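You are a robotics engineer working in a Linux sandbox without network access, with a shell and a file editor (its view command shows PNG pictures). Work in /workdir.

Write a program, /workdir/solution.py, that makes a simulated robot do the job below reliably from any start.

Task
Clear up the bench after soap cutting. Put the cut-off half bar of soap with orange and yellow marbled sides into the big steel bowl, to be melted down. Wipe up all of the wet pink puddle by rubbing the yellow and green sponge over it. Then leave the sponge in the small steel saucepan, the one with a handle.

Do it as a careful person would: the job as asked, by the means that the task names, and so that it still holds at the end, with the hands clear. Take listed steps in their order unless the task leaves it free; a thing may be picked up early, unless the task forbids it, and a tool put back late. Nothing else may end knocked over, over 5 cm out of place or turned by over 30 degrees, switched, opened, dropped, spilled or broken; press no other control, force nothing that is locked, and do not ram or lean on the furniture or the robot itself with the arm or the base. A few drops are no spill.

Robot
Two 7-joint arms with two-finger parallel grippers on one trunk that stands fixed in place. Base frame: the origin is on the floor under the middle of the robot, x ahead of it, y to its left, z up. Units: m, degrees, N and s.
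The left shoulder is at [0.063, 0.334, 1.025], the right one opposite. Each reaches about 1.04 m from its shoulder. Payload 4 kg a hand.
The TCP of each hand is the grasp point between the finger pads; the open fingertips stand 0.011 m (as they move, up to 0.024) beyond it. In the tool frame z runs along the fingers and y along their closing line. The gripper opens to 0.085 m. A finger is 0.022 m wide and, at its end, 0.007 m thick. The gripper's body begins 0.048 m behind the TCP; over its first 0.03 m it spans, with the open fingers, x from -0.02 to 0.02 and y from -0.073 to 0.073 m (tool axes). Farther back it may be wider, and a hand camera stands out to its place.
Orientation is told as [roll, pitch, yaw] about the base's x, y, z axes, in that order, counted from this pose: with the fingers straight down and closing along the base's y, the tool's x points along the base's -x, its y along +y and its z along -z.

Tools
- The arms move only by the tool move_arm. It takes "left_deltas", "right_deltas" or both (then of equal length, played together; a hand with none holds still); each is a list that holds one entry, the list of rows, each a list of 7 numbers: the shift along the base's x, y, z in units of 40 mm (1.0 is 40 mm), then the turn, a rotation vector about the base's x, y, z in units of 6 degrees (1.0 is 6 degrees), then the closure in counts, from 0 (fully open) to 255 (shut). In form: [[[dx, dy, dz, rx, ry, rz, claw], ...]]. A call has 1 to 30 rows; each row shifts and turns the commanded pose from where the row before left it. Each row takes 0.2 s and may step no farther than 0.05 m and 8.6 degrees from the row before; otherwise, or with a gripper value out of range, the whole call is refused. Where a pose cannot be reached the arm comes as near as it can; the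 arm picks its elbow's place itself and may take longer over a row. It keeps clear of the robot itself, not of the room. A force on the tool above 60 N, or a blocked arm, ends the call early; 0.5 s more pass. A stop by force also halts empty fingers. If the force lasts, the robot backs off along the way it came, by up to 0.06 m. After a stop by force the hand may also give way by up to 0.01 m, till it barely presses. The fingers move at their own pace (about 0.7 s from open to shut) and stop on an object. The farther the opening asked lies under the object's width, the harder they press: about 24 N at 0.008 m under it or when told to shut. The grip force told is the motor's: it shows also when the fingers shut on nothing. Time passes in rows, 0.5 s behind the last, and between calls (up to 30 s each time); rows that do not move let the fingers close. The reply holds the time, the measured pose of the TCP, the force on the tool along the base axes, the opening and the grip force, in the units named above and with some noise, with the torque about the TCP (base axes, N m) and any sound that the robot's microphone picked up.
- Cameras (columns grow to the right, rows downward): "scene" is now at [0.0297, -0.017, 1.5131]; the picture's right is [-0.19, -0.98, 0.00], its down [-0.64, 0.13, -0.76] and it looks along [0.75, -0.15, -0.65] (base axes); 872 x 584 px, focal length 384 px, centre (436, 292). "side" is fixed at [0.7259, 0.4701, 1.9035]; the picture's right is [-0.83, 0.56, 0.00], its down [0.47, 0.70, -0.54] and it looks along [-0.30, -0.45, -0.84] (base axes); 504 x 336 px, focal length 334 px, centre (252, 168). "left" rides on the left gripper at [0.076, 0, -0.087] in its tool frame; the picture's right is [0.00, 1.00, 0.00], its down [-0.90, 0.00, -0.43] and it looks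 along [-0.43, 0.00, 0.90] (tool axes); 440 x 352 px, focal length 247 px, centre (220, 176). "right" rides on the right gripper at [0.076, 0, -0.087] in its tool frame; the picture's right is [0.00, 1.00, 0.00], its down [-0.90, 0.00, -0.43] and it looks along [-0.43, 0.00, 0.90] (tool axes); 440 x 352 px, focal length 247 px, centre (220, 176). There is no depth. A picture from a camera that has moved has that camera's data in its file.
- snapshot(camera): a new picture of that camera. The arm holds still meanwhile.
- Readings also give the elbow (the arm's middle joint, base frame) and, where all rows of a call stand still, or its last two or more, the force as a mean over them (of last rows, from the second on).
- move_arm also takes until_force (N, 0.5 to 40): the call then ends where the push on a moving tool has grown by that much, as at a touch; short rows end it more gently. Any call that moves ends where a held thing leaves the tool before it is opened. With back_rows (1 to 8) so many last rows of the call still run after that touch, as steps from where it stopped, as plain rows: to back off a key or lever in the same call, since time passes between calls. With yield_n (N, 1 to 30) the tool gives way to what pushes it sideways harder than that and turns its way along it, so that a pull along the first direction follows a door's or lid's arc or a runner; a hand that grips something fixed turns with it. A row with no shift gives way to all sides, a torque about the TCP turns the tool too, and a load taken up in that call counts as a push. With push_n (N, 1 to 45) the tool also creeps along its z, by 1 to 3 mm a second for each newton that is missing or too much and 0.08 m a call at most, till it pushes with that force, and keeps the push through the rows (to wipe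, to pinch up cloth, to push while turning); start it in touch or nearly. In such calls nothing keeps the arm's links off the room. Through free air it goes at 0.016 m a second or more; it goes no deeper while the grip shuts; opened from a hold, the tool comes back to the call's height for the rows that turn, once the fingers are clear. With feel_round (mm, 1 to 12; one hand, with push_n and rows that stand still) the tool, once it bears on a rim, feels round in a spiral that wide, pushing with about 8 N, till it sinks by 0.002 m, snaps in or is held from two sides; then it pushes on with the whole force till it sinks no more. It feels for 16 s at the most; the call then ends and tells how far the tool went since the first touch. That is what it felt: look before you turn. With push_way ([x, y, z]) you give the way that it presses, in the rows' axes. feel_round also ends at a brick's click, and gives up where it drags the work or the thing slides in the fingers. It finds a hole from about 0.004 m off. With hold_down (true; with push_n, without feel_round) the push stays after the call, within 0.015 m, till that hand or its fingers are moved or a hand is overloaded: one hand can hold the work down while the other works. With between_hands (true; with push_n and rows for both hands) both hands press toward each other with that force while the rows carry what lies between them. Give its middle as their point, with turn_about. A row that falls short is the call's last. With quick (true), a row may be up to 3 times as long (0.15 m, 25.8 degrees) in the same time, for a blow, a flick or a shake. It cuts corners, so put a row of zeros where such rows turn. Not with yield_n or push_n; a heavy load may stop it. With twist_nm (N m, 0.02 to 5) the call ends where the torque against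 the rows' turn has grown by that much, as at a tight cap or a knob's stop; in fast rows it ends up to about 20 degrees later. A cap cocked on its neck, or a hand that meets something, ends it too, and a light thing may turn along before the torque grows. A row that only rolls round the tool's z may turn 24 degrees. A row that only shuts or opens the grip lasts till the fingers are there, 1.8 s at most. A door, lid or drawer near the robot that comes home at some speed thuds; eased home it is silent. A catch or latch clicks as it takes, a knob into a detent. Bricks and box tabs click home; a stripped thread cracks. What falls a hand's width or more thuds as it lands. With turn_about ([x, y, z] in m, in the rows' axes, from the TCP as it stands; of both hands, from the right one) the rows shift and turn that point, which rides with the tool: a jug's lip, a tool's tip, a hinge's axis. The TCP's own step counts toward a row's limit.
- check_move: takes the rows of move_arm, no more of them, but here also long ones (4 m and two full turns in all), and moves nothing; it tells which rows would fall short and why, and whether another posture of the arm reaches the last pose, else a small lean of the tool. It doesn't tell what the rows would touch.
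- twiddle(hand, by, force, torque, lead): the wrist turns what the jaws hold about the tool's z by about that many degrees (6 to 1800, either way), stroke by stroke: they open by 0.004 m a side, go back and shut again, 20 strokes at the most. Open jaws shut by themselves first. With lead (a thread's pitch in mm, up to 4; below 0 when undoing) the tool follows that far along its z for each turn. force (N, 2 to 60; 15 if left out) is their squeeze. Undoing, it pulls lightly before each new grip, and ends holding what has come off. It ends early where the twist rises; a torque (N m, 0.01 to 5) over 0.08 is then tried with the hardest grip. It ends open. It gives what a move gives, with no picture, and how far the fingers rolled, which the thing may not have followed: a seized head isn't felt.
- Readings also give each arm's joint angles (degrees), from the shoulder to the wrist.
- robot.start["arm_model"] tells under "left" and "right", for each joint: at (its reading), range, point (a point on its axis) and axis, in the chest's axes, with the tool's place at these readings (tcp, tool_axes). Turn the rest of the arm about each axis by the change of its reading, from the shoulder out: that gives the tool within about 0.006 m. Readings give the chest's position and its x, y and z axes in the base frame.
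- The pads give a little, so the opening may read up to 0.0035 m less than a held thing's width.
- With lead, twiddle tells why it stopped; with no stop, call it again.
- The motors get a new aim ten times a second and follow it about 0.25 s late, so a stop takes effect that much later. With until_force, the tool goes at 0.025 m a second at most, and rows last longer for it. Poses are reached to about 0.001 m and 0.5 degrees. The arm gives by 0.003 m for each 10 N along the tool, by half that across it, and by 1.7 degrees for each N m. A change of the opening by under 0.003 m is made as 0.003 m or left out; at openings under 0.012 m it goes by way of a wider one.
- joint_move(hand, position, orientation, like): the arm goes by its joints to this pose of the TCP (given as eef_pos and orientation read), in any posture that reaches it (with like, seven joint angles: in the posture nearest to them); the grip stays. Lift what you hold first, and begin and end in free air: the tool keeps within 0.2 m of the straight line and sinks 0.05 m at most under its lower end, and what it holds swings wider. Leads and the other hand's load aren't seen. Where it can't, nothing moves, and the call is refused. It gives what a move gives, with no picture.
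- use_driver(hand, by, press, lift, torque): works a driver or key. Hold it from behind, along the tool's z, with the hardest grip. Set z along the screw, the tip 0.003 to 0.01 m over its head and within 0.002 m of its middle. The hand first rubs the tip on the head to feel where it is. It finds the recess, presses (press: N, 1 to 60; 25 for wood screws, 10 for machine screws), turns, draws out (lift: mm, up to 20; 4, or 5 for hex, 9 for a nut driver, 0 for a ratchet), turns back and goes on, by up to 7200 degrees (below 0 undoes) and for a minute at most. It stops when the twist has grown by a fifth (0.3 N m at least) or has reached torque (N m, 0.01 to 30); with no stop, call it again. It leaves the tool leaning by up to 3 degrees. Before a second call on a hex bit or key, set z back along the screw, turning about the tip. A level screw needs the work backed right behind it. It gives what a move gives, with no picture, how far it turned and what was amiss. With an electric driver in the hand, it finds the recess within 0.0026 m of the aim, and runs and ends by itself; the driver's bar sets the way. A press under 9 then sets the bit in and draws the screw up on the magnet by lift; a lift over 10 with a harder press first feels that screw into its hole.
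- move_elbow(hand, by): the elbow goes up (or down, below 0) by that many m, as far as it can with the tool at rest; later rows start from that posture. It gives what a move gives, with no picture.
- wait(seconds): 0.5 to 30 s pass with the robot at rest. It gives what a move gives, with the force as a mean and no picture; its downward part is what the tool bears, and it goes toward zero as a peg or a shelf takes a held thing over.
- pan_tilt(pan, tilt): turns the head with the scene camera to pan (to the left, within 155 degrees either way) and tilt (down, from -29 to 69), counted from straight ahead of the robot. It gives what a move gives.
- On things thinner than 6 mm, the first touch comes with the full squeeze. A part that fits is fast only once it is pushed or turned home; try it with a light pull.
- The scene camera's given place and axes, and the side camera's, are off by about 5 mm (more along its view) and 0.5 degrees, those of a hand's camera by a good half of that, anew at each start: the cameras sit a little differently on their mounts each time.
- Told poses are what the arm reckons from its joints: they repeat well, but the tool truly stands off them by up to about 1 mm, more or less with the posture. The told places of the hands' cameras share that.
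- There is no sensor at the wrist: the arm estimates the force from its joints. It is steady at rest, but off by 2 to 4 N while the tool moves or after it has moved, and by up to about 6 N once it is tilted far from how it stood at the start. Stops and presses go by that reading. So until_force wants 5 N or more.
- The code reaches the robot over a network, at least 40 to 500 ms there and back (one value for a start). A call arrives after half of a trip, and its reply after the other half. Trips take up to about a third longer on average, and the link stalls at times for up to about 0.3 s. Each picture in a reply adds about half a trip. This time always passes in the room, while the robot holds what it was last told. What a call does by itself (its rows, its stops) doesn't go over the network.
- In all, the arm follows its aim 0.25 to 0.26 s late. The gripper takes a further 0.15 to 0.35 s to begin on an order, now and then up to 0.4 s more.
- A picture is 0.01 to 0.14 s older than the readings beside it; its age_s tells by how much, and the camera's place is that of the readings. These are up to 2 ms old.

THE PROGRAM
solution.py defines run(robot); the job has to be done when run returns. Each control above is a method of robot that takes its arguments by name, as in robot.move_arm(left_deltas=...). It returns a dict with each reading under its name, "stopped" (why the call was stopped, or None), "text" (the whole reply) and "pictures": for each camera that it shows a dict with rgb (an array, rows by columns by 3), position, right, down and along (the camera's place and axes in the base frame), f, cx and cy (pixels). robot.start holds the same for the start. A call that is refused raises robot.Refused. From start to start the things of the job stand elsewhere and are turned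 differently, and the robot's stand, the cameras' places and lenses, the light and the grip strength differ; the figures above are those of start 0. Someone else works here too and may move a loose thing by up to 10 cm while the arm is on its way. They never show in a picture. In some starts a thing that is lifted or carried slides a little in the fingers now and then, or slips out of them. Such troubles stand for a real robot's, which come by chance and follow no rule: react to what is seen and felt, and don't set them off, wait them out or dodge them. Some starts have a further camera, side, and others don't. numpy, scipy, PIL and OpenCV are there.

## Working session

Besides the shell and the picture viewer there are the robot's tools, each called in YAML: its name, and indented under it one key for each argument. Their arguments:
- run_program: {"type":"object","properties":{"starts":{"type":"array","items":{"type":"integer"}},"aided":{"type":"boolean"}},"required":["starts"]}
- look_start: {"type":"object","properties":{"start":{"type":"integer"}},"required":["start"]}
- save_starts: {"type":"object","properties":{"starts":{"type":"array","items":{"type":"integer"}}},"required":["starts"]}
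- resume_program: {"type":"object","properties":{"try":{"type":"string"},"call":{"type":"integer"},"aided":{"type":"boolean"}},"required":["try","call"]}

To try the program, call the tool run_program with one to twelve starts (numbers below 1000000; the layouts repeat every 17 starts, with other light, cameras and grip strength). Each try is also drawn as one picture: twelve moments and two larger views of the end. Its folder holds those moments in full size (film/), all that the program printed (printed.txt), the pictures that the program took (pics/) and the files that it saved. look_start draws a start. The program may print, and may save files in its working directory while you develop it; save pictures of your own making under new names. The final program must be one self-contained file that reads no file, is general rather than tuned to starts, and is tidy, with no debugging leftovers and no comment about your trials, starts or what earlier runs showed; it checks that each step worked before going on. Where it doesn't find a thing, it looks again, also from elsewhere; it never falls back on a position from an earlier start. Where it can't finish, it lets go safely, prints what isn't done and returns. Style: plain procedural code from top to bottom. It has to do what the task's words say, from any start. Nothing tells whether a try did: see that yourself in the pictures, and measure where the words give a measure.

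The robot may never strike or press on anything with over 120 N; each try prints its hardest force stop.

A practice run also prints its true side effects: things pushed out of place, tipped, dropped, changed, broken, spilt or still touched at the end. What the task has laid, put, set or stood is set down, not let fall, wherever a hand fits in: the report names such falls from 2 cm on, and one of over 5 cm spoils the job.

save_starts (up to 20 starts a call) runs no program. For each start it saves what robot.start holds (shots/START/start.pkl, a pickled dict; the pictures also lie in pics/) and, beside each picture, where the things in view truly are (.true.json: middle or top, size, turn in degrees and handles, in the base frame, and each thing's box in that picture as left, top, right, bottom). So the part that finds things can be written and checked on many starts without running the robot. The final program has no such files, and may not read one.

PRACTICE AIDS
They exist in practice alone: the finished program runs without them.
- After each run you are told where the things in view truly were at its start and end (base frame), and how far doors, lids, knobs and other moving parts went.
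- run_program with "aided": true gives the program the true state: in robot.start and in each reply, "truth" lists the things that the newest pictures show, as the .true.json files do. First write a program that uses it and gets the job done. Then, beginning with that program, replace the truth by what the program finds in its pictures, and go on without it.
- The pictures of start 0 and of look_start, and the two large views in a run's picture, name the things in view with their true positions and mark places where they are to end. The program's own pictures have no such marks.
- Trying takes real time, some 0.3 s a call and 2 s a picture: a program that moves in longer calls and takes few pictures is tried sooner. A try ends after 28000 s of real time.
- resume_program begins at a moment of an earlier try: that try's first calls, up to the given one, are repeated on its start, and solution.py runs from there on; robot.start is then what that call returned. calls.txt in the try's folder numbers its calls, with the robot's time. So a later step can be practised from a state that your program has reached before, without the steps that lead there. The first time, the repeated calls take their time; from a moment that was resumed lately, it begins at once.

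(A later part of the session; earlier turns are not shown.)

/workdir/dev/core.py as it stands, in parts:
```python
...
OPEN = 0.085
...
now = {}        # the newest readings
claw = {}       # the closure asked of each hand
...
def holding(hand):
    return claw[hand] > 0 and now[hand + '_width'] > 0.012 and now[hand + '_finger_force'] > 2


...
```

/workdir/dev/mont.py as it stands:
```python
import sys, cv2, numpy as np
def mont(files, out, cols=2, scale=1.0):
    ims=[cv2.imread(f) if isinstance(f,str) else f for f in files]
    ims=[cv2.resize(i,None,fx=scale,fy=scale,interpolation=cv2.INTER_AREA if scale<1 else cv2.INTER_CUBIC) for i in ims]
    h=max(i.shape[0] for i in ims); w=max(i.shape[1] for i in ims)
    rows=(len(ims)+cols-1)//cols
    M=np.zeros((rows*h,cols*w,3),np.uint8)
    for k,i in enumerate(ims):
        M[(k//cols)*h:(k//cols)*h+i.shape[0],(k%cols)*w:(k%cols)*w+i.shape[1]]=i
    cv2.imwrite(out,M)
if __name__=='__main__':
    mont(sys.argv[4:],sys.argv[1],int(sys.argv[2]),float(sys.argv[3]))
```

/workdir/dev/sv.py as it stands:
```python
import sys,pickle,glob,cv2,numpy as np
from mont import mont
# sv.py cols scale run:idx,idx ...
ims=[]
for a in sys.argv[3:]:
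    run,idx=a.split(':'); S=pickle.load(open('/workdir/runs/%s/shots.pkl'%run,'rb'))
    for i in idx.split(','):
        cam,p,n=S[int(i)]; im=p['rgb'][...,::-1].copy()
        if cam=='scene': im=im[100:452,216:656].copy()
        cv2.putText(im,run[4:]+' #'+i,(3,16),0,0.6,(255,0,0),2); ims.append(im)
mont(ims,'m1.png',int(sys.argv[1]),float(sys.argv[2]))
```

run_program:
  starts: [22,23,24,25,26,27,28,29,32,33,37,38]

```text
start 22: the program ran to its end; ended at 171 s after 102 calls; force stops 0; side effects: none; picture: runs/016_start22/film.png
truly, at the start (base frame, m): marbled soap half bar middle [0.439, 0.426, 0.879], turned -114.0 degrees; steel mixing bowl middle [0.57, 0.09, 0.922], turned -90.0 degrees; sponge middle [0.456, -0.15, 0.876]; milk pan middle [0.512, -0.648, 0.909], turned -83.0 degrees; tar soap bar middle [0.49, 0.267, 0.9], turned -90.0 degrees; tar soap bar middle [0.486, 0.261, 0.873], turned -90.0 degrees; plain soap bar middle [0.529, 0.423, 0.929], turned -90.0 degrees; charcoal soap bar middle [0.58, 0.349, 0.893], turned -90.0 degrees; plum soap bar middle [0.615, 0.351, 0.894], turned -90.0 degrees
truly, at the end (base frame, m): marbled soap half bar middle [0.564, 0.088, 0.883], turned -77.0 degrees; steel mixing bowl middle [0.57, 0.09, 0.922], turned -90.0 degrees; sponge middle [0.5, -0.575, 0.881]; milk pan middle [0.512, -0.648, 0.909], turned -83.0 degrees; plain soap bar middle [0.529, 0.423, 0.929], turned -90.0 degrees; plain soap bar middle [0.527, 0.44, 0.9], turned -90.0 degrees; clay soap bar middle [0.508, 0.564, 0.893], turned -90.0 degrees; clay soap bar middle [0.53, 0.564, 0.893], turned -90.0 degrees; rose soap bar middle [0.552, 0.565, 0.893], turned -90.0 degrees; plain soap bar middle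 [0.527, 0.441, 0.873], turned -90.0 degrees; rose soap bar middle [0.572, 0.564, 0.892], turned -90.0 degrees; sage soap bar middle [0.595, 0.46, 0.893], turned -90.0 degrees; rose soap bar middle [0.595, 0.564, 0.892], turned -90.0 degrees; sage soap bar middle [0.619, 0.459, 0.893], turned -90.0 degrees; rose soap bar middle [0.621, 0.565, 0.893], turned -90.0 degrees; charcoal soap bar middle [0.58, 0.349, 0.893], turned -90.0 degrees
truly, parts that move: press ram slides from 0 (shut) to 38 (open) mm: -0 at the start, -0 to -0 on the way, -0 at the end; press lever turns from 0 (shut) to 90 (open) degrees: -0 at the start, -0 to -0 on the way, -0 at the end; kitchen scale tare button slides from 0 (shut) to 2 (open) mm: -0 at the start, -0 to -0 on the way, -0 at the end

start 23: the program ran to its end; ended at 194 s after 102 calls; force stops 0; side effects: none; picture: runs/016_start23/film.png
truly, at the start (base frame, m): marbled soap half bar middle [0.495, 0.409, 0.879], turned -90.0 degrees; steel mixing bowl middle [0.62, 0.09, 0.922], turned -90.0 degrees; sponge middle [0.536, -0.179, 0.876]; milk pan middle [0.558, -0.536, 0.909], turned -17.0 degrees; tar soap bar middle [0.54, 0.267, 0.9], turned -90.0 degrees; tar soap bar middle [0.536, 0.261, 0.873], turned -90.0 degrees
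truly, at the end (base frame, m): marbled soap half bar middle [0.621, 0.096, 0.883], turned -75.0 degrees; steel mixing bowl middle [0.62, 0.09, 0.922], turned -90.0 degrees; sponge middle [0.484, -0.516, 0.881]; milk pan middle [0.558, -0.536, 0.909], turned -17.0 degrees; plain soap bar middle [0.579, 0.423, 0.929], turned -90.0 degrees; clay soap bar middle [0.558, 0.564, 0.893], turned -90.0 degrees; plain soap bar middle [0.577, 0.44, 0.9], turned -90.0 degrees; clay soap bar middle [0.58, 0.564, 0.893], turned -90.0 degrees; rose soap bar middle [0.602, 0.565, 0.893], turned -90.0 degrees; plain soap bar middle [0.577, 0.441, 0.873], turned -90.0 degrees; rose soap bar middle [0.622, 0.564, 0.892], turned -90.0 degrees; sage soap bar middle [0.645, 0.46, 0.893], turned -90.0 degrees; rose soap bar middle [0.645, 0.564, 0.892], turned -90.0 degrees; tar soap bar middle [0.54, 0.267, 0.9], turned -90.0 degrees; sage soap bar middle [0.669, 0.459, 0.893], turned -90.0 degrees; charcoal soap bar middle [0.629, 0.349, 0.893], turned -90.0 degrees
truly, parts that move: press ram slides from 0 (shut) to 38 (open) mm: -0 at the start, -0 to -0 on the way, -0 at the end; press lever turns from 0 (shut) to 90 (open) degrees: -0 at the start, -0 to -0 on the way, -0 at the end; kitchen scale tare button slides from 0 (shut) to 2 (open) mm: -0 at the start, -0 to -0 on the way, -0 at the end

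start 24: the program ran to its end; ended at 171 s after 102 calls; force stops 0; side effects: none; picture: runs/016_start24/film.png
truly, at the start (base frame, m): marbled soap half bar middle [0.528, 0.395, 0.879], turned -92.0 degrees; steel mixing bowl middle [0.67, 0.04, 0.922], turned -90.0 degrees; sponge middle [0.549, -0.24, 0.876]; milk pan middle [0.705, -0.513, 0.909], turned 86.0 degrees; tar soap bar middle [0.59, 0.217, 0.9], turned -90.0 degrees; tar soap bar middle [0.586, 0.211, 0.873], turned -90.0 degrees
truly, at the end (base frame, m): marbled soap half bar middle [0.673, 0.039, 0.883], turned -77.0 degrees; steel mixing bowl middle [0.67, 0.04, 0.922], turned -90.0 degrees; sponge middle [0.69, -0.589, 0.881]; milk pan middle [0.705, -0.513, 0.909], turned 86.0 degrees; clay soap bar middle [0.608, 0.514, 0.893], turned -90.0 degrees; plain soap bar middle [0.629, 0.373, 0.929], turned -90.0 degrees; clay soap bar middle [0.63, 0.514, 0.893], turned -90.0 degrees; plain soap bar middle [0.627, 0.39, 0.9], turned -90.0 degrees; rose soap bar middle [0.652, 0.515, 0.893], turned -90.0 degrees; rose soap bar middle [0.672, 0.514, 0.892], turned -90.0 degrees; plain soap bar middle [0.627, 0.391, 0.873], turned -90.0 degrees; rose soap bar middle [0.695, 0.514, 0.892], turned -90.0 degrees; sage soap bar middle [0.695, 0.41, 0.893], turned -90.0 degrees; rose soap bar middle [0.721, 0.515, 0.893], turned -90.0 degrees
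truly, parts that move: press ram slides from 0 (shut) to 38 (open) mm: -0 at the start, -0 to -0 on the way, -0 at the end; press lever turns from 0 (shut) to 90 (open) degrees: -0 at the start, -0 to -0 on the way, -0 at the end; kitchen scale tare button slides from 0 (shut) to 2 (open) mm: -0 at the start, -0 to -0 on the way, -0 at the end; pink pigment pump slides from 0 (shut) to 13 (open) mm: -0 at the start, -0 to -0 on the way, -0 at the end

start 25: the program ran to its end; ended at 197 s after 102 calls; force stops 0; side effects: none; picture: runs/016_start25/film.png
truly, at the start (base frame, m): marbled soap half bar middle [0.487, 0.435, 0.879], turned 85.0 degrees; steel mixing bowl middle [0.62, 0.09, 0.922], turned -90.0 degrees; sponge middle [0.518, -0.215, 0.876]; milk pan middle [0.553, -0.628, 0.909], turned -158.0 degrees; tar soap bar middle [0.54, 0.267, 0.9], turned -90.0 degrees; tar soap bar middle [0.536, 0.261, 0.873], turned -90.0 degrees
truly, at the end (base frame, m): marbled soap half bar middle [0.613, 0.086, 0.883], turned 105.0 degrees; steel mixing bowl middle [0.62, 0.09, 0.922], turned -90.0 degrees; sponge middle [0.62, -0.606, 0.881]; milk pan middle [0.553, -0.628, 0.909], turned -158.0 degrees; plain soap bar middle [0.579, 0.423, 0.929], turned -90.0 degrees; clay soap bar middle [0.558, 0.564, 0.893], turned -90.0 degrees; plain soap bar middle [0.577, 0.44, 0.9], turned -90.0 degrees; clay soap bar middle [0.58, 0.564, 0.893], turned -90.0 degrees; rose soap bar middle [0.602, 0.565, 0.893], turned -90.0 degrees; plain soap bar middle [0.577, 0.441, 0.873], turned -90.0 degrees; rose soap bar middle [0.622, 0.564, 0.892], turned -90.0 degrees; sage soap bar middle [0.645, 0.46, 0.893], turned -90.0 degrees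; rose soap bar middle [0.645, 0.564, 0.892], turned -90.0 degrees; tar soap bar middle [0.54, 0.267, 0.9], turned -90.0 degrees; sage soap bar middle [0.669, 0.459, 0.893], turned -90.0 degrees; charcoal soap bar middle [0.629, 0.349, 0.893], turned -90.0 degrees
truly, parts that move: press ram slides from 0 (shut) to 38 (open) mm: -0 at the start, -0 to -0 on the way, -0 at the end; press lever turns from 0 (shut) to 90 (open) degrees: -0 at the start, -0 to -0 on the way, -0 at the end; kitchen scale tare button slides from 0 (shut) to 2 (open) mm: -0 at the start, -0 to -0 on the way, -0 at the end

start 26: the program ran to its end; ended at 155 s after 102 calls; force stops 0; side effects: none; picture: runs/016_start26/film.png
truly, at the start (base frame, m): marbled soap half bar middle [0.496, 0.459, 0.879], turned -90.0 degrees; steel mixing bowl middle [0.62, 0.14, 0.922], turned -90.0 degrees; sponge middle [0.634, -0.244, 0.876]; milk pan middle [0.529, -0.533, 0.909], turned -119.0 degrees; tar soap bar middle [0.54, 0.317, 0.9], turned -90.0 degrees; tar soap bar middle [0.536, 0.311, 0.873], turned -90.0 degrees
truly, at the end (base frame, m): marbled soap half bar middle [0.617, 0.138, 0.883], turned -70.0 degrees; steel mixing bowl middle [0.62, 0.14, 0.922], turned -90.0 degrees; sponge middle [0.567, -0.474, 0.881]; milk pan middle [0.529, -0.533, 0.909], turned -119.0 degrees; plain soap bar middle [0.579, 0.473, 0.929], turned -90.0 degrees; plain soap bar middle [0.577, 0.49, 0.9], turned -90.0 degrees; clay soap bar middle [0.558, 0.614, 0.893], turned -90.0 degrees; plain soap bar middle [0.577, 0.491, 0.873], turned -90.0 degrees; clay soap bar middle [0.58, 0.614, 0.893], turned -90.0 degrees; tar soap bar middle [0.54, 0.317, 0.9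], turned -90.0 degrees; rose soap bar middle [0.602, 0.615, 0.893], turned -90.0 degrees; sage soap bar middle [0.645, 0.51, 0.893], turned -90.0 degrees; charcoal soap bar middle [0.63, 0.399, 0.893], turned -90.0 degrees; rose soap bar middle [0.622, 0.614, 0.892], turned -90.0 degrees; tar soap bar middle [0.536, 0.311, 0.873], turned -90.0 degrees; sage soap bar middle [0.669, 0.509, 0.893], turned -90.0 degrees
truly, parts that move: press ram slides from 0 (shut) to 38 (open) mm: -0 at the start, -0 to -0 on the way, -0 at the end; press lever turns from 0 (shut) to 90 (open) degrees: -0 at the start, -0 to -0 on the way, -0 at the end; kitchen scale tare button slides from 0 (shut) to 2 (open) mm: -0 at the start, -0 to -0 on the way, -0 at the end

start 27: the program ran to its end; ended at 165 s after 102 calls; force stops 0; side effects: none; picture: runs/016_start27/film.png
truly, at the start (base frame, m): marbled soap half bar middle [0.469, 0.408, 0.879], turned 88.0 degrees; steel mixing bowl middle [0.62, 0.09, 0.922], turned -90.0 degrees; sponge middle [0.492, -0.204, 0.876]; milk pan middle [0.544, -0.521, 0.909], turned -129.0 degrees; tar soap bar middle [0.54, 0.267, 0.9], turned -90.0 degrees; tar soap bar middle [0.536, 0.261, 0.873], turned -90.0 degrees
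truly, at the end (base frame, m): marbled soap half bar middle [0.617, 0.08, 0.883], turned 106.0 degrees; steel mixing bowl middle [0.62, 0.089, 0.922], turned -90.0 degrees; sponge middle [0.589, -0.469, 0.881]; milk pan middle [0.544, -0.521, 0.909], turned -129.0 degrees; plain soap bar middle [0.579, 0.423, 0.929], turned -90.0 degrees; clay soap bar middle [0.558, 0.564, 0.893], turned -90.0 degrees; plain soap bar middle [0.577, 0.44, 0.9], turned -90.0 degrees; clay soap bar middle [0.58, 0.564, 0.893], turned -90.0 degrees; rose soap bar middle [0.602, 0.565, 0.893], turned -90.0 degrees; plain soap bar middle [0.577, 0.441, 0.873], turned -90.0 degrees; rose soap bar middle [0.622, 0.564, 0.892], turned -90.0 degrees; sage soap bar middle [0.645, 0.46, 0.893], turned -90.0 degrees; rose soap bar middle [0.645, 0.564, 0.892], turned -90.0 degrees; tar soap bar middle [0.54, 0.267, 0.9], turned -90.0 degrees; sage soap bar middle [0.669, 0.459, 0.893], turned -90.0 degrees; charcoal soap bar middle [0.63, 0.349, 0.893], turned -90.0 degrees
truly, parts that move: press ram slides from 0 (shut) to 38 (open) mm: -0 at the start, -0 to -0 on the way, -0 at the end; press lever turns from 0 (shut) to 90 (open) degrees: -0 at the start, -0 to -0 on the way, -0 at the end; kitchen scale tare button slides from 0 (shut) to 2 (open) mm: -0 at the start, -0 to -0 on the way, -0 at the end; pink pigment pump slides from 0 (shut) to 13 (open) mm: -0 at the start, -0 to -0 on the way, -0 at the end

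start 28: the program ran to its end; ended at 182 s after 122 calls; force stops 0; side effects: none; picture: runs/016_start28/film.png
truly, at the start (base frame, m): marbled soap half bar middle [0.438, 0.613, 0.879], turned 77.0 degrees; steel mixing bowl middle [0.57, 0.14, 0.922], turned -90.0 degrees; sponge middle [0.439, -0.139, 0.876]; milk pan middle [0.498, -0.438, 0.909], turned -45.0 degrees; tar soap bar middle [0.49, 0.317, 0.9], turned -90.0 degrees; tar soap bar middle [0.486, 0.311, 0.873], turned -90.0 degrees
truly, at the end (base frame, m): marbled soap half bar middle [0.574, 0.139, 0.883], turned 108.0 degrees; steel mixing bowl middle [0.57, 0.14, 0.922], turned -90.0 degrees; sponge middle [0.444, -0.39, 0.881]; milk pan middle [0.498, -0.438, 0.909], turned -45.0 degrees; plain soap bar middle [0.53, 0.473, 0.929], turned -92.0 degrees; plain soap bar middle [0.527, 0.49, 0.9], turned -90.0 degrees; clay soap bar middle [0.508, 0.614, 0.893], turned -90.0 degrees; plain soap bar middle [0.527, 0.491, 0.873], turned -90.0 degrees; clay soap bar middle [0.53, 0.614, 0.893], turned -90.0 degrees; rose soap bar middle [0.552, 0.615, 0.893], turned -90.0 degrees; tar soap bar middle [0.49, 0.317, 0.9], turned -90.0 degrees; sage soap bar middle [0.595, 0.51, 0.893], turned -90.0 degrees; charcoal soap bar middle [0.58, 0.399, 0.893], turned -90.0 degrees; rose soap bar middle [0.572, 0.614, 0.892], turned -90.0 degrees; sage soap bar middle [0.619, 0.509, 0.893], turned -90.0 degrees; rose soap bar middle [0.595, 0.614, 0.892], turned -90.0 degrees
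truly, parts that move: press ram slides from 0 (shut) to 38 (open) mm: -0 at the start, -0 to -0 on the way, -0 at the end; press lever turns from 0 (shut) to 90 (open) degrees: -0 at the start, -0 to -0 on the way, -0 at the end; kitchen scale tare button slides from 0 (shut) to 2 (open) mm: -0 at the start, -0 to -0 on the way, -0 at the end

start 29: the program ran to its end; ended at 175 s after 118 calls; force stops 0; side effects: none; picture: runs/016_start29/film.png
truly, at the start (base frame, m): marbled soap half bar middle [0.546, 0.459, 0.879], turned -90.0 degrees; steel mixing bowl middle [0.67, 0.14, 0.922], turned -90.0 degrees; sponge middle [0.576, -0.094, 0.876]; milk pan middle [0.547, -0.323, 0.909], turned -88.0 degrees; tar soap bar middle [0.59, 0.317, 0.9], turned -90.0 degrees
truly, at the end (base frame, m): marbled soap half bar middle [0.666, 0.135, 0.883], turned -69.0 degrees; steel mixing bowl middle [0.67, 0.14, 0.922], turned -90.0 degrees; sponge middle [0.546, -0.253, 0.881]; milk pan middle [0.547, -0.323, 0.909], turned -88.0 degrees; plain soap bar middle [0.629, 0.473, 0.929], turned -90.0 degrees; plain soap bar middle [0.627, 0.49, 0.9], turned -90.0 degrees; clay soap bar middle [0.608, 0.614, 0.893], turned -90.0 degrees; plain soap bar middle [0.627, 0.491, 0.873], turned -90.0 degrees; tar soap bar middle [0.59, 0.317, 0.9], turned -90.0 degrees; clay soap bar middle [0.63, 0.614, 0.893], turned -90.0 degrees; rose soap bar middle [0.652, 0.615, 0.893], turned -90.0 degrees; tar soap bar middle [0.586, 0.311, 0.873], turned -90.0 degrees; sage soap bar middle [0.695, 0.51, 0.893], turned -90.0 degrees; rose soap bar middle [0.672, 0.614, 0.892], turned -90.0 degrees; charcoal soap bar middle [0.68, 0.399, 0.893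], turned -90.0 degrees; rose soap bar middle [0.695, 0.614, 0.892], turned -90.0 degrees
truly, parts that move: press ram slides from 0 (shut) to 38 (open) mm: -0 at the start, -0 to -0 on the way, -0 at the end; press lever turns from 0 (shut) to 90 (open) degrees: -0 at the start, -0 to -0 on the way, -0 at the end; kitchen scale tare button slides from 0 (shut) to 2 (open) mm: -0 at the start, -0 to -0 on the way, -0 at the end

start 32: the program ran to its end; ended at 178 s after 102 calls; force stops 0; side effects: none; picture: runs/016_start32/film.png
truly, at the start (base frame, m): marbled soap half bar middle [0.495, 0.409, 0.879], turned -90.0 degrees; steel mixing bowl middle [0.62, 0.09, 0.922], turned -90.0 degrees; sponge middle [0.521, -0.106, 0.876]; milk pan middle [0.553, -0.432, 0.909], turned 156.0 degrees; tar soap bar middle [0.54, 0.267, 0.9], turned -90.0 degrees; tar soap bar middle [0.536, 0.261, 0.873], turned -90.0 degrees
truly, at the end (base frame, m): marbled soap half bar middle [0.623, 0.091, 0.883], turned -74.0 degrees; steel mixing bowl middle [0.62, 0.09, 0.922], turned -90.0 degrees; sponge middle [0.617, -0.47, 0.881]; milk pan middle [0.553, -0.432, 0.909], turned 157.0 degrees; plain soap bar middle [0.579, 0.423, 0.929], turned -90.0 degrees; clay soap bar middle [0.558, 0.564, 0.893], turned -90.0 degrees; plain soap bar middle [0.577, 0.44, 0.9], turned -90.0 degrees; clay soap bar middle [0.58, 0.564, 0.893], turned -90.0 degrees; rose soap bar middle [0.602, 0.565, 0.893], turned -90.0 degrees; plain soap bar middle [0.577, 0.441, 0.873], turned -90.0 degrees; rose soap bar middle [0.622, 0.564, 0.892], turned -90.0 degrees; sage soap bar middle [0.645, 0.46, 0.893], turned -90.0 degrees; rose soap bar middle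 [0.645, 0.564, 0.892], turned -90.0 degrees; tar soap bar middle [0.54, 0.267, 0.9], turned -90.0 degrees; sage soap bar middle [0.669, 0.459, 0.893], turned -90.0 degrees; charcoal soap bar middle [0.629, 0.349, 0.893], turned -90.0 degrees
truly, parts that move: press ram slides from 0 (shut) to 38 (open) mm: -0 at the start, -0 to -0 on the way, -0 at the end; press lever turns from 0 (shut) to 90 (open) degrees: -0 at the start, -0 to -0 on the way, -0 at the end; kitchen scale tare button slides from 0 (shut) to 2 (open) mm: -0 at the start, -0 to -0 on the way, -0 at the end; pink pigment pump slides from 0 (shut) to 13 (open) mm: -0 at the start, -0 to -0 on the way, -0 at the end

start 33: the program ran to its end; ended at 179 s after 102 calls; force stops 0; side effects: none; picture: runs/016_start33/film.png
truly, at the start (base frame, m): marbled soap half bar middle [0.496, 0.459, 0.879], turned -90.0 degrees; steel mixing bowl middle [0.62, 0.14, 0.922], turned -90.0 degrees; sponge middle [0.535, -0.113, 0.876]; milk pan middle [0.546, -0.483, 0.909], turned 29.0 degrees; tar soap bar middle [0.54, 0.317, 0.9], turned -90.0 degrees; tar soap bar middle [0.536, 0.311, 0.873], turned -90.0 degrees
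truly, at the end (base frame, m): marbled soap half bar middle [0.615, 0.14, 0.883], turned -70.0 degrees; steel mixing bowl middle [0.62, 0.14, 0.922], turned -90.0 degrees; sponge middle [0.476, -0.521, 0.881]; milk pan middle [0.546, -0.483, 0.909], turned 29.0 degrees; plain soap bar middle [0.579, 0.473, 0.929], turned -90.0 degrees; plain soap bar middle [0.577, 0.49, 0.9], turned -90.0 degrees; clay soap bar middle [0.558, 0.614, 0.893], turned -90.0 degrees; plain soap bar middle [0.577, 0.491, 0.873], turned -90.0 degrees; clay soap bar middle [0.58, 0.614, 0.893], turned -90.0 degrees; tar soap bar middle [0.54, 0.317, 0.9], turned -90.0 degrees; rose soap bar middle [0.602, 0.615, 0.893], turned -90.0 degrees; sage soap bar middle [0.645, 0.51, 0.893], turned -90.0 degrees; rose soap bar middle [0.622, 0.614, 0.892], turned -90.0 degrees; charcoal soap bar middle [0.63, 0.399, 0.893], turned -90.0 degrees; tar soap bar middle [0.536, 0.311, 0.873], turned -90.0 degrees; sage soap bar middle [0.669, 0.509, 0.893], turned -90.0 degrees
truly, parts that move: press ram slides from 0 (shut) to 38 (open) mm: -0 at the start, -0 to -0 on the way, -0 at the end; press lever turns from 0 (shut) to 90 (open) degrees: -0 at the start, -0 to -0 on the way, -0 at the end; kitchen scale tare button slides from 0 (shut) to 2 (open) mm: -0 at the start, -0 to -0 on the way, -0 at the end

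start 37: the program ran to its end; ended at 164 s after 102 calls; force stops 0; side effects: none; picture: runs/016_start37/film.png
truly, at the start (base frame, m): marbled soap half bar middle [0.436, 0.47, 0.879], turned -120.0 degrees; steel mixing bowl middle [0.57, 0.09, 0.922], turned -90.0 degrees; sponge middle [0.54, -0.275, 0.876]; milk pan middle [0.505, -0.604, 0.909], turned -154.0 degrees; tar soap bar middle [0.49, 0.267, 0.9], turned -90.0 degrees; tar soap bar middle [0.486, 0.261, 0.873], turned -90.0 degrees
truly, at the end (base frame, m): marbled soap half bar middle [0.565, 0.088, 0.883], turned -77.0 degrees; steel mixing bowl middle [0.57, 0.09, 0.922], turned -90.0 degrees; sponge middle [0.571, -0.578, 0.881]; milk pan middle [0.505, -0.604, 0.909], turned -154.0 degrees; plain soap bar middle [0.529, 0.423, 0.929], turned -90.0 degrees; plain soap bar middle [0.527, 0.44, 0.9], turned -90.0 degrees; clay soap bar middle [0.508, 0.564, 0.893], turned -90.0 degrees; clay soap bar middle [0.53, 0.564, 0.893], turned -90.0 degrees; rose soap bar middle [0.552, 0.565, 0.893], turned -90.0 degrees; plain soap bar middle [0.527, 0.441, 0.873], turned -90.0 degrees; rose soap bar middle [0.572, 0.564, 0.892], turned -90.0 degrees; sage soap bar middle [0.595, 0.46, 0.893], turned -90.0 degrees; rose soap bar middle [0.595, 0.564, 0.892], turned -90.0 degrees; sage soap bar middle [0.619, 0.459, 0.893], turned -90.0 degrees; rose soap bar middle [0.621, 0.565, 0.893], turned -90.0 degrees; charcoal soap bar middle [0.58, 0.349, 0.893], turned -90.0 degrees
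truly, parts that move: press ram slides from 0 (shut) to 38 (open) mm: -0 at the start, -0 to -0 on the way, -0 at the end; press lever turns from 0 (shut) to 90 (open) degrees: -0 at the start, -0 to -0 on the way, -0 at the end; kitchen scale tare button slides from 0 (shut) to 2 (open) mm: -0 at the start, -0 to -0 on the way, -0 at the end

start 38: the program ran to its end; ended at 156 s after 102 calls; force stops 0; side effects: none; picture: runs/016_start38/film.png
truly, at the start (base frame, m): marbled soap half bar middle [0.445, 0.459, 0.879], turned -90.0 degrees; steel mixing bowl middle [0.57, 0.14, 0.922], turned -90.0 degrees; sponge middle [0.443, -0.147, 0.876]; milk pan middle [0.497, -0.623, 0.909], turned -66.0 degrees; tar soap bar middle [0.49, 0.317, 0.9], turned -90.0 degrees; tar soap bar middle [0.486, 0.311, 0.873], turned -90.0 degrees; charcoal soap bar middle [0.579, 0.399, 0.893], turned -90.0 degrees
truly, at the end (base frame, m): marbled soap half bar middle [0.564, 0.137, 0.883], turned -73.0 degrees; steel mixing bowl middle [0.57, 0.14, 0.922], turned -90.0 degrees; sponge middle [0.464, -0.559, 0.881]; milk pan middle [0.497, -0.623, 0.909], turned -66.0 degrees; plain soap bar middle [0.529, 0.473, 0.929], turned -90.0 degrees; plain soap bar middle [0.527, 0.49, 0.9], turned -90.0 degrees; clay soap bar middle [0.508, 0.614, 0.893], turned -90.0 degrees; plain soap bar middle [0.527, 0.491, 0.873], turned -90.0 degrees; clay soap bar middle [0.53, 0.614, 0.893], turned -90.0 degrees; tar soap bar middle [0.49, 0.317, 0.9], turned -90.0 degrees; rose soap bar middle [0.552, 0.615, 0.893], turned -90.0 degrees; sage soap bar middle [0.595, 0.51, 0.893], turned -90.0 degrees; charcoal soap bar middle [0.579, 0.399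, 0.893], turned -90.0 degrees; rose soap bar middle [0.572, 0.614, 0.892], turned -90.0 degrees; sage soap bar middle [0.619, 0.509, 0.893], turned -90.0 degrees; rose soap bar middle [0.595, 0.614, 0.892], turned -90.0 degrees
truly, parts that move: press ram slides from 0 (shut) to 38 (open) mm: -0 at the start, -0 to -0 on the way, -0 at the end; press lever turns from 0 (shut) to 90 (open) degrees: -0 at the start, -0 to -0 on the way, -0 at the end; kitchen scale tare button slides from 0 (shut) to 2 (open) mm: -0 at the start, -0 to -0 on the way, -0 at the end
```

```bash
cd /workdir && python3 dev/ev.py '016_*'; cat runs/016_*/printed.txt; grep -E " #([3-9]|1[0-3]) " runs/016_start28/out.txt | cut -c1-220 | head -60
```

```text
016_start22 G#5(r8 o18 l[0 0]) h18 t905 put IN G#19(r52 o0 l[0 0]) t902 t903 dry h-5 h-5 t906 put IN
016_start23 G#5(r7 o0 l[-6 0]) h2 t913 put IN G#19(r48 o0 l[0 0]) t900 t902 dry h-8 h-7 t907 put IN
016_start24 G#5(r8 o0 l[-6 0]) h0 t904 put IN G#19(r55 o0 l[0 0]) t901 t904 dry h-5 h-5 t905 put IN
016_start25 G#5(r7 o0 l[-6 0]) h-5 t917 put IN G#19(r24 o0 l[0 0]) t900 t901 dry h-10 h-10 t907 put IN
016_start26 G#5(r6 o0 l[-6 0]) h0 t905 put IN G#19(r55 o0 l[0 0]) t900 t902 dry h-6 h-6 t906 put IN
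016_start27 G#5(r8 o0 l[0 0]) h2 t906 put IN G#19(r4 o-12 l[0 0]) t902 t901 dry h-16 h-16 t906 put IN
016_start28 G#5(r6 o0 l[0 0]) MOVED#6(0.769) NOPICK G#12(r4 o0 l[-6 0]) h4 t904 put IN G#26(r7 o0 l[0 0]) t900 t900 dry h-5 h-5 t904 put IN
016_start29 G#5(r4 o0 l[-6 0]) SLIP#7@0.975 NOPICK G#10(r3 o0 l[-6 0]) h0 t905 put IN G#24(r22 o0 l[0 0]) t899 t898 dry h-7 h-7 t904 put IN
016_start32 G#5(r4 o0 l[-6 0]) h1 t903 put IN G#19(r6 o0 l[0 0]) t899 t900 dry h-5 h-6 t903 put IN
016_start33 G#5(r6 o0 l[-6 0]) h-1 t908 put IN G#19(r36 o0 l[0 0]) t899 t901 dry h-5 h-6 t905 put IN
016_start37 G#5(r5 o0 l[0 0]) h2 t906 put IN G#19(r26 o0 l[0 0]) t902 t902 dry h-8 h-8 t908 put IN
016_start38 G#5(r4 o0 l[-6 0]) h2 t905 put IN G#19(r16 o0 l[0 0]) t902 t901 dry h-6 h-7 t906 put IN
  16.0 #3 move[[0.401 0.612 1.080] 107.451] -> True at [0.401 0.611 1.079] [ -0.  -0. 107.] F[-0. -1.  1.] w0.085 f0 
  17.1 #4 move[[0.421 0.666 1.080] 107.451] -> True at [0.421 0.666 1.081] [  0.   0. 107.] F[-1. -2.  1.] w0.085 f0 
  17.1 #5 scan[[0.436 0.618]] -> [[{} {} {}] arr(50652, 3)]
  17.1 #5 blocks_in[] -> [{centre=[0.439 0.612] yaw=56 length=0.087 width=0.021 top=0.896}]
  17.1 #5 measure[[0.436 0.618]] -> {centre=[0.439 0.612] yaw=56 length=0.092 width=0.021 top=0.899}
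  17.1 #5 lies_in[] -> False
  17.1 #5 plan_grasp[] -> {room=0.006 spot=[0.439 0.612 0.901] yaw=236 tilt=[0 0] opening=0.037 offset=0.000}
  21.6 #5 move[[0.439 0.612 1.060] 236] -> True at [0.438 0.612 1.060] [  -0.    0. -124.] F[-1.  1.  1.] w0.085 f0 
  23.2 #5 grip[0.037] -> None at [0.439 0.612 1.060] [   0.   -0. -124.] F[-0.  1.  1.] w0.037 f0 
  24.6 #5 move[[0.439 0.612 0.976] 236 [0 0]] -> True at [0.439 0.612 0.976] [  -0.    0. -124.] F[ 1. -0.  2.] w0.037 f0 
  24.6 #6 match_top[] -> [0.769 [0.449 0.582] 56]
  24.6 #6 still_there[] -> False
  25.5 #6 move[[0.439 0.612 0.976] 236 [0 0]] -> True at [0.439 0.612 0.976] [  -0.    0. -124.] F[0. 0. 2.] w0.037 f0 
  25.5 #6 pick[] -> None
  26.9 #6 move[[0.439 0.612 1.060]] -> True at [0.438 0.613 1.060] [  -0.    0. -124.] F[-1. -1.  0.] w0.037 f0 
  28.7 #6 grip[0.085] -> None at [0.438 0.613 1.060] [  -0.    0. -124.] F[-1. -1.  0.] w0.085 f0 
  32.7 #6 move[[0.471 0.627 1.080] 106.722] -> True at [0.471 0.627 1.080] [  0.  -0. 107.] F[-2.  0.  1.] w0.085 f0 
  33.8 #7 move[[0.404 0.607 1.080] 106.722] -> True at [0.403 0.606 1.079] [ -0.  -0. 107.] F[ 0. -1.  1.] w0.085 f0 
  34.9 #8 move[[0.424 0.660 1.080] 106.722] -> True at [0.425 0.661 1.081] [  0.   0. 107.] F[-1. -1.  0.] w0.085 f0 
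  34.9 #9 scan[[0.439 0.612]] -> [[{} {} {}] arr(53911, 3)]
  34.9 #9 blocks_in[] -> [{centre=[0.469 0.557] yaw=62 length=0.039 width=0.025 top=0.894} {centre=[0.498 0.602] yaw=94 length=0.066 width=0.009 top=0.922}]
  36.1 #9 grip[0.085] -> None at [0.424 0.661 1.081] [  0.   0. 107.] F[-1. -1.  0.] w0.085 f0 
  39.2 #9 move[[0.459 0.590 1.080] 188.978] -> True at [0.460 0.590 1.081] [  -0.   -0. -171.] F[-1.  1.  1.] w0.085 f0 
  40.3 #10 move[[0.470 0.521 1.080] 188.978] -> True at [0.470 0.521 1.081] [  -0.    0. -171.] F[-0.  0. -0.] w0.085 f0 
  41.5 #11 move[[0.420 0.549 1.080] 188.978] -> True at [0.419 0.550 1.080] [   0.   -0. -171.] F[-0.  0.  1.] w0.085 f0 
  41.5 #12 scan[[0.469 0.557]] -> [[{} {} {}] arr(62854, 3)]
  41.5 #12 blocks_in[] -> [{centre=[0.456 0.533] yaw=56 length=0.084 width=0.018 top=0.897}]
  41.5 #12 measure[[0.439 0.612]] -> {centre=[0.456 0.533] yaw=56 length=0.092 width=0.018 top=0.899}
  41.5 #12 lies_in[] -> False
  41.5 #12 plan_grasp[] -> {room=0.004 spot=[0.455 0.533 0.901] yaw=56 tilt=[-6 0] opening=0.034 offset=0.000}
  46.1 #12 move[[0.448 0.538 1.060] 56] -> True at [0.449 0.537 1.059] [ 0.  0. 56.] F[-1. -0.  1.] w0.085 f0 
  47.7 #12 grip[0.034] -> None at [0.449 0.537 1.060] [ 0.  0. 56.] F[-1. -0.  1.] w0.034 f0 
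  49.0 #12 move[[0.448 0.538 0.976] 56 [-6 0]] -> True at [0.448 0.539 0.976] [-6.  0. 56.] F[-0. -0.  1.] w0.034 f0 
  49.0 #13 match_top[] -> [0.798 [0.456 0.535] 59]
  49.0 #13 still_there[] -> True
  52.8 #13 move[[0.455 0.533 0.901] 56 [-6 0]] -> True at [0.454 0.532 0.900] [-6. -0. 56.] F[-0.  0.  2.] w0.034 f0 
```

```bash
cd /workdir/dev && grep -E " #(1[3-5]) " ../runs/016_start28/out.txt | cut -c1-220 | head -20; python3 sv.py 4 0.75 016_start28:3,6,9,10,12,13,14,15
```

```text
  49.0 #13 match_top[] -> [0.798 [0.456 0.535] 59]
  49.0 #13 still_there[] -> True
  52.8 #13 move[[0.455 0.533 0.901] 56 [-6 0]] -> True at [0.454 0.532 0.900] [-6. -0. 56.] F[-0.  0.  2.] w0.034 f0 
  52.8 #14 match_top[] -> [0.801 [0.456 0.535] 59]
  52.8 #14 still_there[] -> True
  54.1 #14 grip[0.000] -> None at [0.455 0.532 0.901] [-6. -0. 56.] F[-1. -1.  2.] w0.022 f42 
  56.0 #14 move[[0.448 0.538 0.976] 56 [-6 0]] -> True at [0.448 0.537 0.976] [-6.  0. 56.] F[-0. -1. -1.] w0.022 f42 
  57.4 #14 move[[0.448 0.537 1.060]] -> True at [0.447 0.538 1.059] [ 0. -0. 56.] F[-0. -0. -1.] w0.022 f42 
  57.4 #14 pick[] -> {room=0.004 spot=[0.455 0.533 0.901] yaw=56 tilt=[-6 0] opening=0.034 offset=0.000}
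  60.4 #14 move[[0.555 0.145 1.090] 89.507] -> True at [0.557 0.145 1.091] [-0. -0. 89.] F[-0.  0. -1.] w0.022 f42 
  60.4 #15 peaks[] -> [[0.434 [0.574 0.138]]]
  60.4 #15 offset_in_hand[] -> 0.004
  61.5 #15 move[[0.574 0.134 1.070] 89.099 [0 0.000]] -> True at [0.573 0.134 1.070] [ 0.  0. 90.] F[ 0. -1. -0.] w0.022 f41 
  62.5 #15 move[[0.574 0.134 1.045] 89.099 [0 0.000]] -> True at [0.574 0.134 1.045] [ 0.  0. 89.] F[-0.  0.  0.] w0.022 f42 
  69.0 #15 move[[0.574 0.134 0.881] 89.099 [0 0.000]] -> False at [0.575 0.134 0.904] [ 0.  0. 89.] F[ 0. -1.  2.] w0.022 f42 stopped in row 19 (left hand): the force on the tool changed by as muc
  70.2 #15 grip[0.042] -> None at [0.575 0.134 0.904] [ 0.  0. 89.] F[ 0. -1.  2.] w0.043 f0 
  73.0 #15 move[[0.574 0.134 1.060] 89.099] -> True at [0.573 0.135 1.060] [ 0.  0. 89.] F[-1. -1. -0.] w0.043 f0 
  73.0 #15 put_in[] -> True
  74.9 #15 grip[0.085] -> None at [0.573 0.134 1.060] [ 0.  0. 89.] F[-1. -1. -0.] w0.085 f0 
  76.4 #15 move[[0.602 0.115 1.080] 49.120] -> True at [0.603 0.115 1.079] [-0.  0. 49.] F[-1. -0. -0.] w0.085 f0 
```

View /workdir/dev/m1.png

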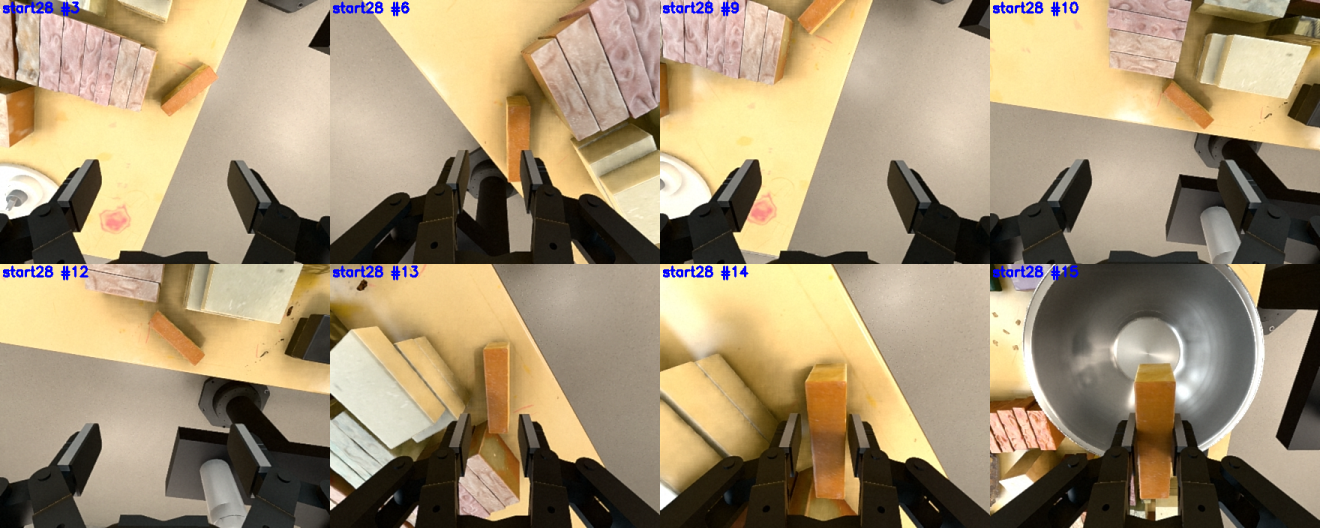

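```bash
cd /workdir/dev && cat > stress.py <<'E'


# ---- development stress hook: drops what is held at a random row
_play0 = play
DROPS = {}
def play(robot, hand, steps, **o):
    kind = 'soap' if claw[hand] == 255 else 'sponge'
    if holding(hand) and DROPS.get(kind) and np.abs(steps).sum() > 0:
        k = DROPS[kind][0]
        if k < len(steps):
            DROPS[kind].pop(0)
            if k:
                _play0(robot, hand, steps[:k], **o)
            print('drop', kind, np.round(now[hand + '_eef_pos'], 3), round(now['t']))
            c = claw[hand]
            claw[hand] = max(int((1 - (now[hand + '_width'] + (0.008 if kind == 'soap' else 0.026)) / OPEN) * 255), 0)
            _play0(robot, hand, [[0] * 6])
            claw[hand] = c
            _play0(robot, hand, [[0] * 6])
            now['stopped'] = 'stopped: forced, the held thing left the tool'
            return False
        DROPS[kind][0] -= len(steps)
    return _play0(robot, hand, steps, **o)
_run0 = run
def run(robot):
    rng = np.random.default_rng(int(np.asarray(robot.start['pictures']['scene']['rgb']).sum()))
    DROPS.update(soap=[int(rng.integers(3, 18))], sponge=[int(rng.choice([rng.integers(3, 20), rng.integers(20, 90), rng.integers(90, 125)]))])
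    _run0(robot)
E
cat core.py stress.py tail.py > ../solution.py
```

```text
(no output)
```

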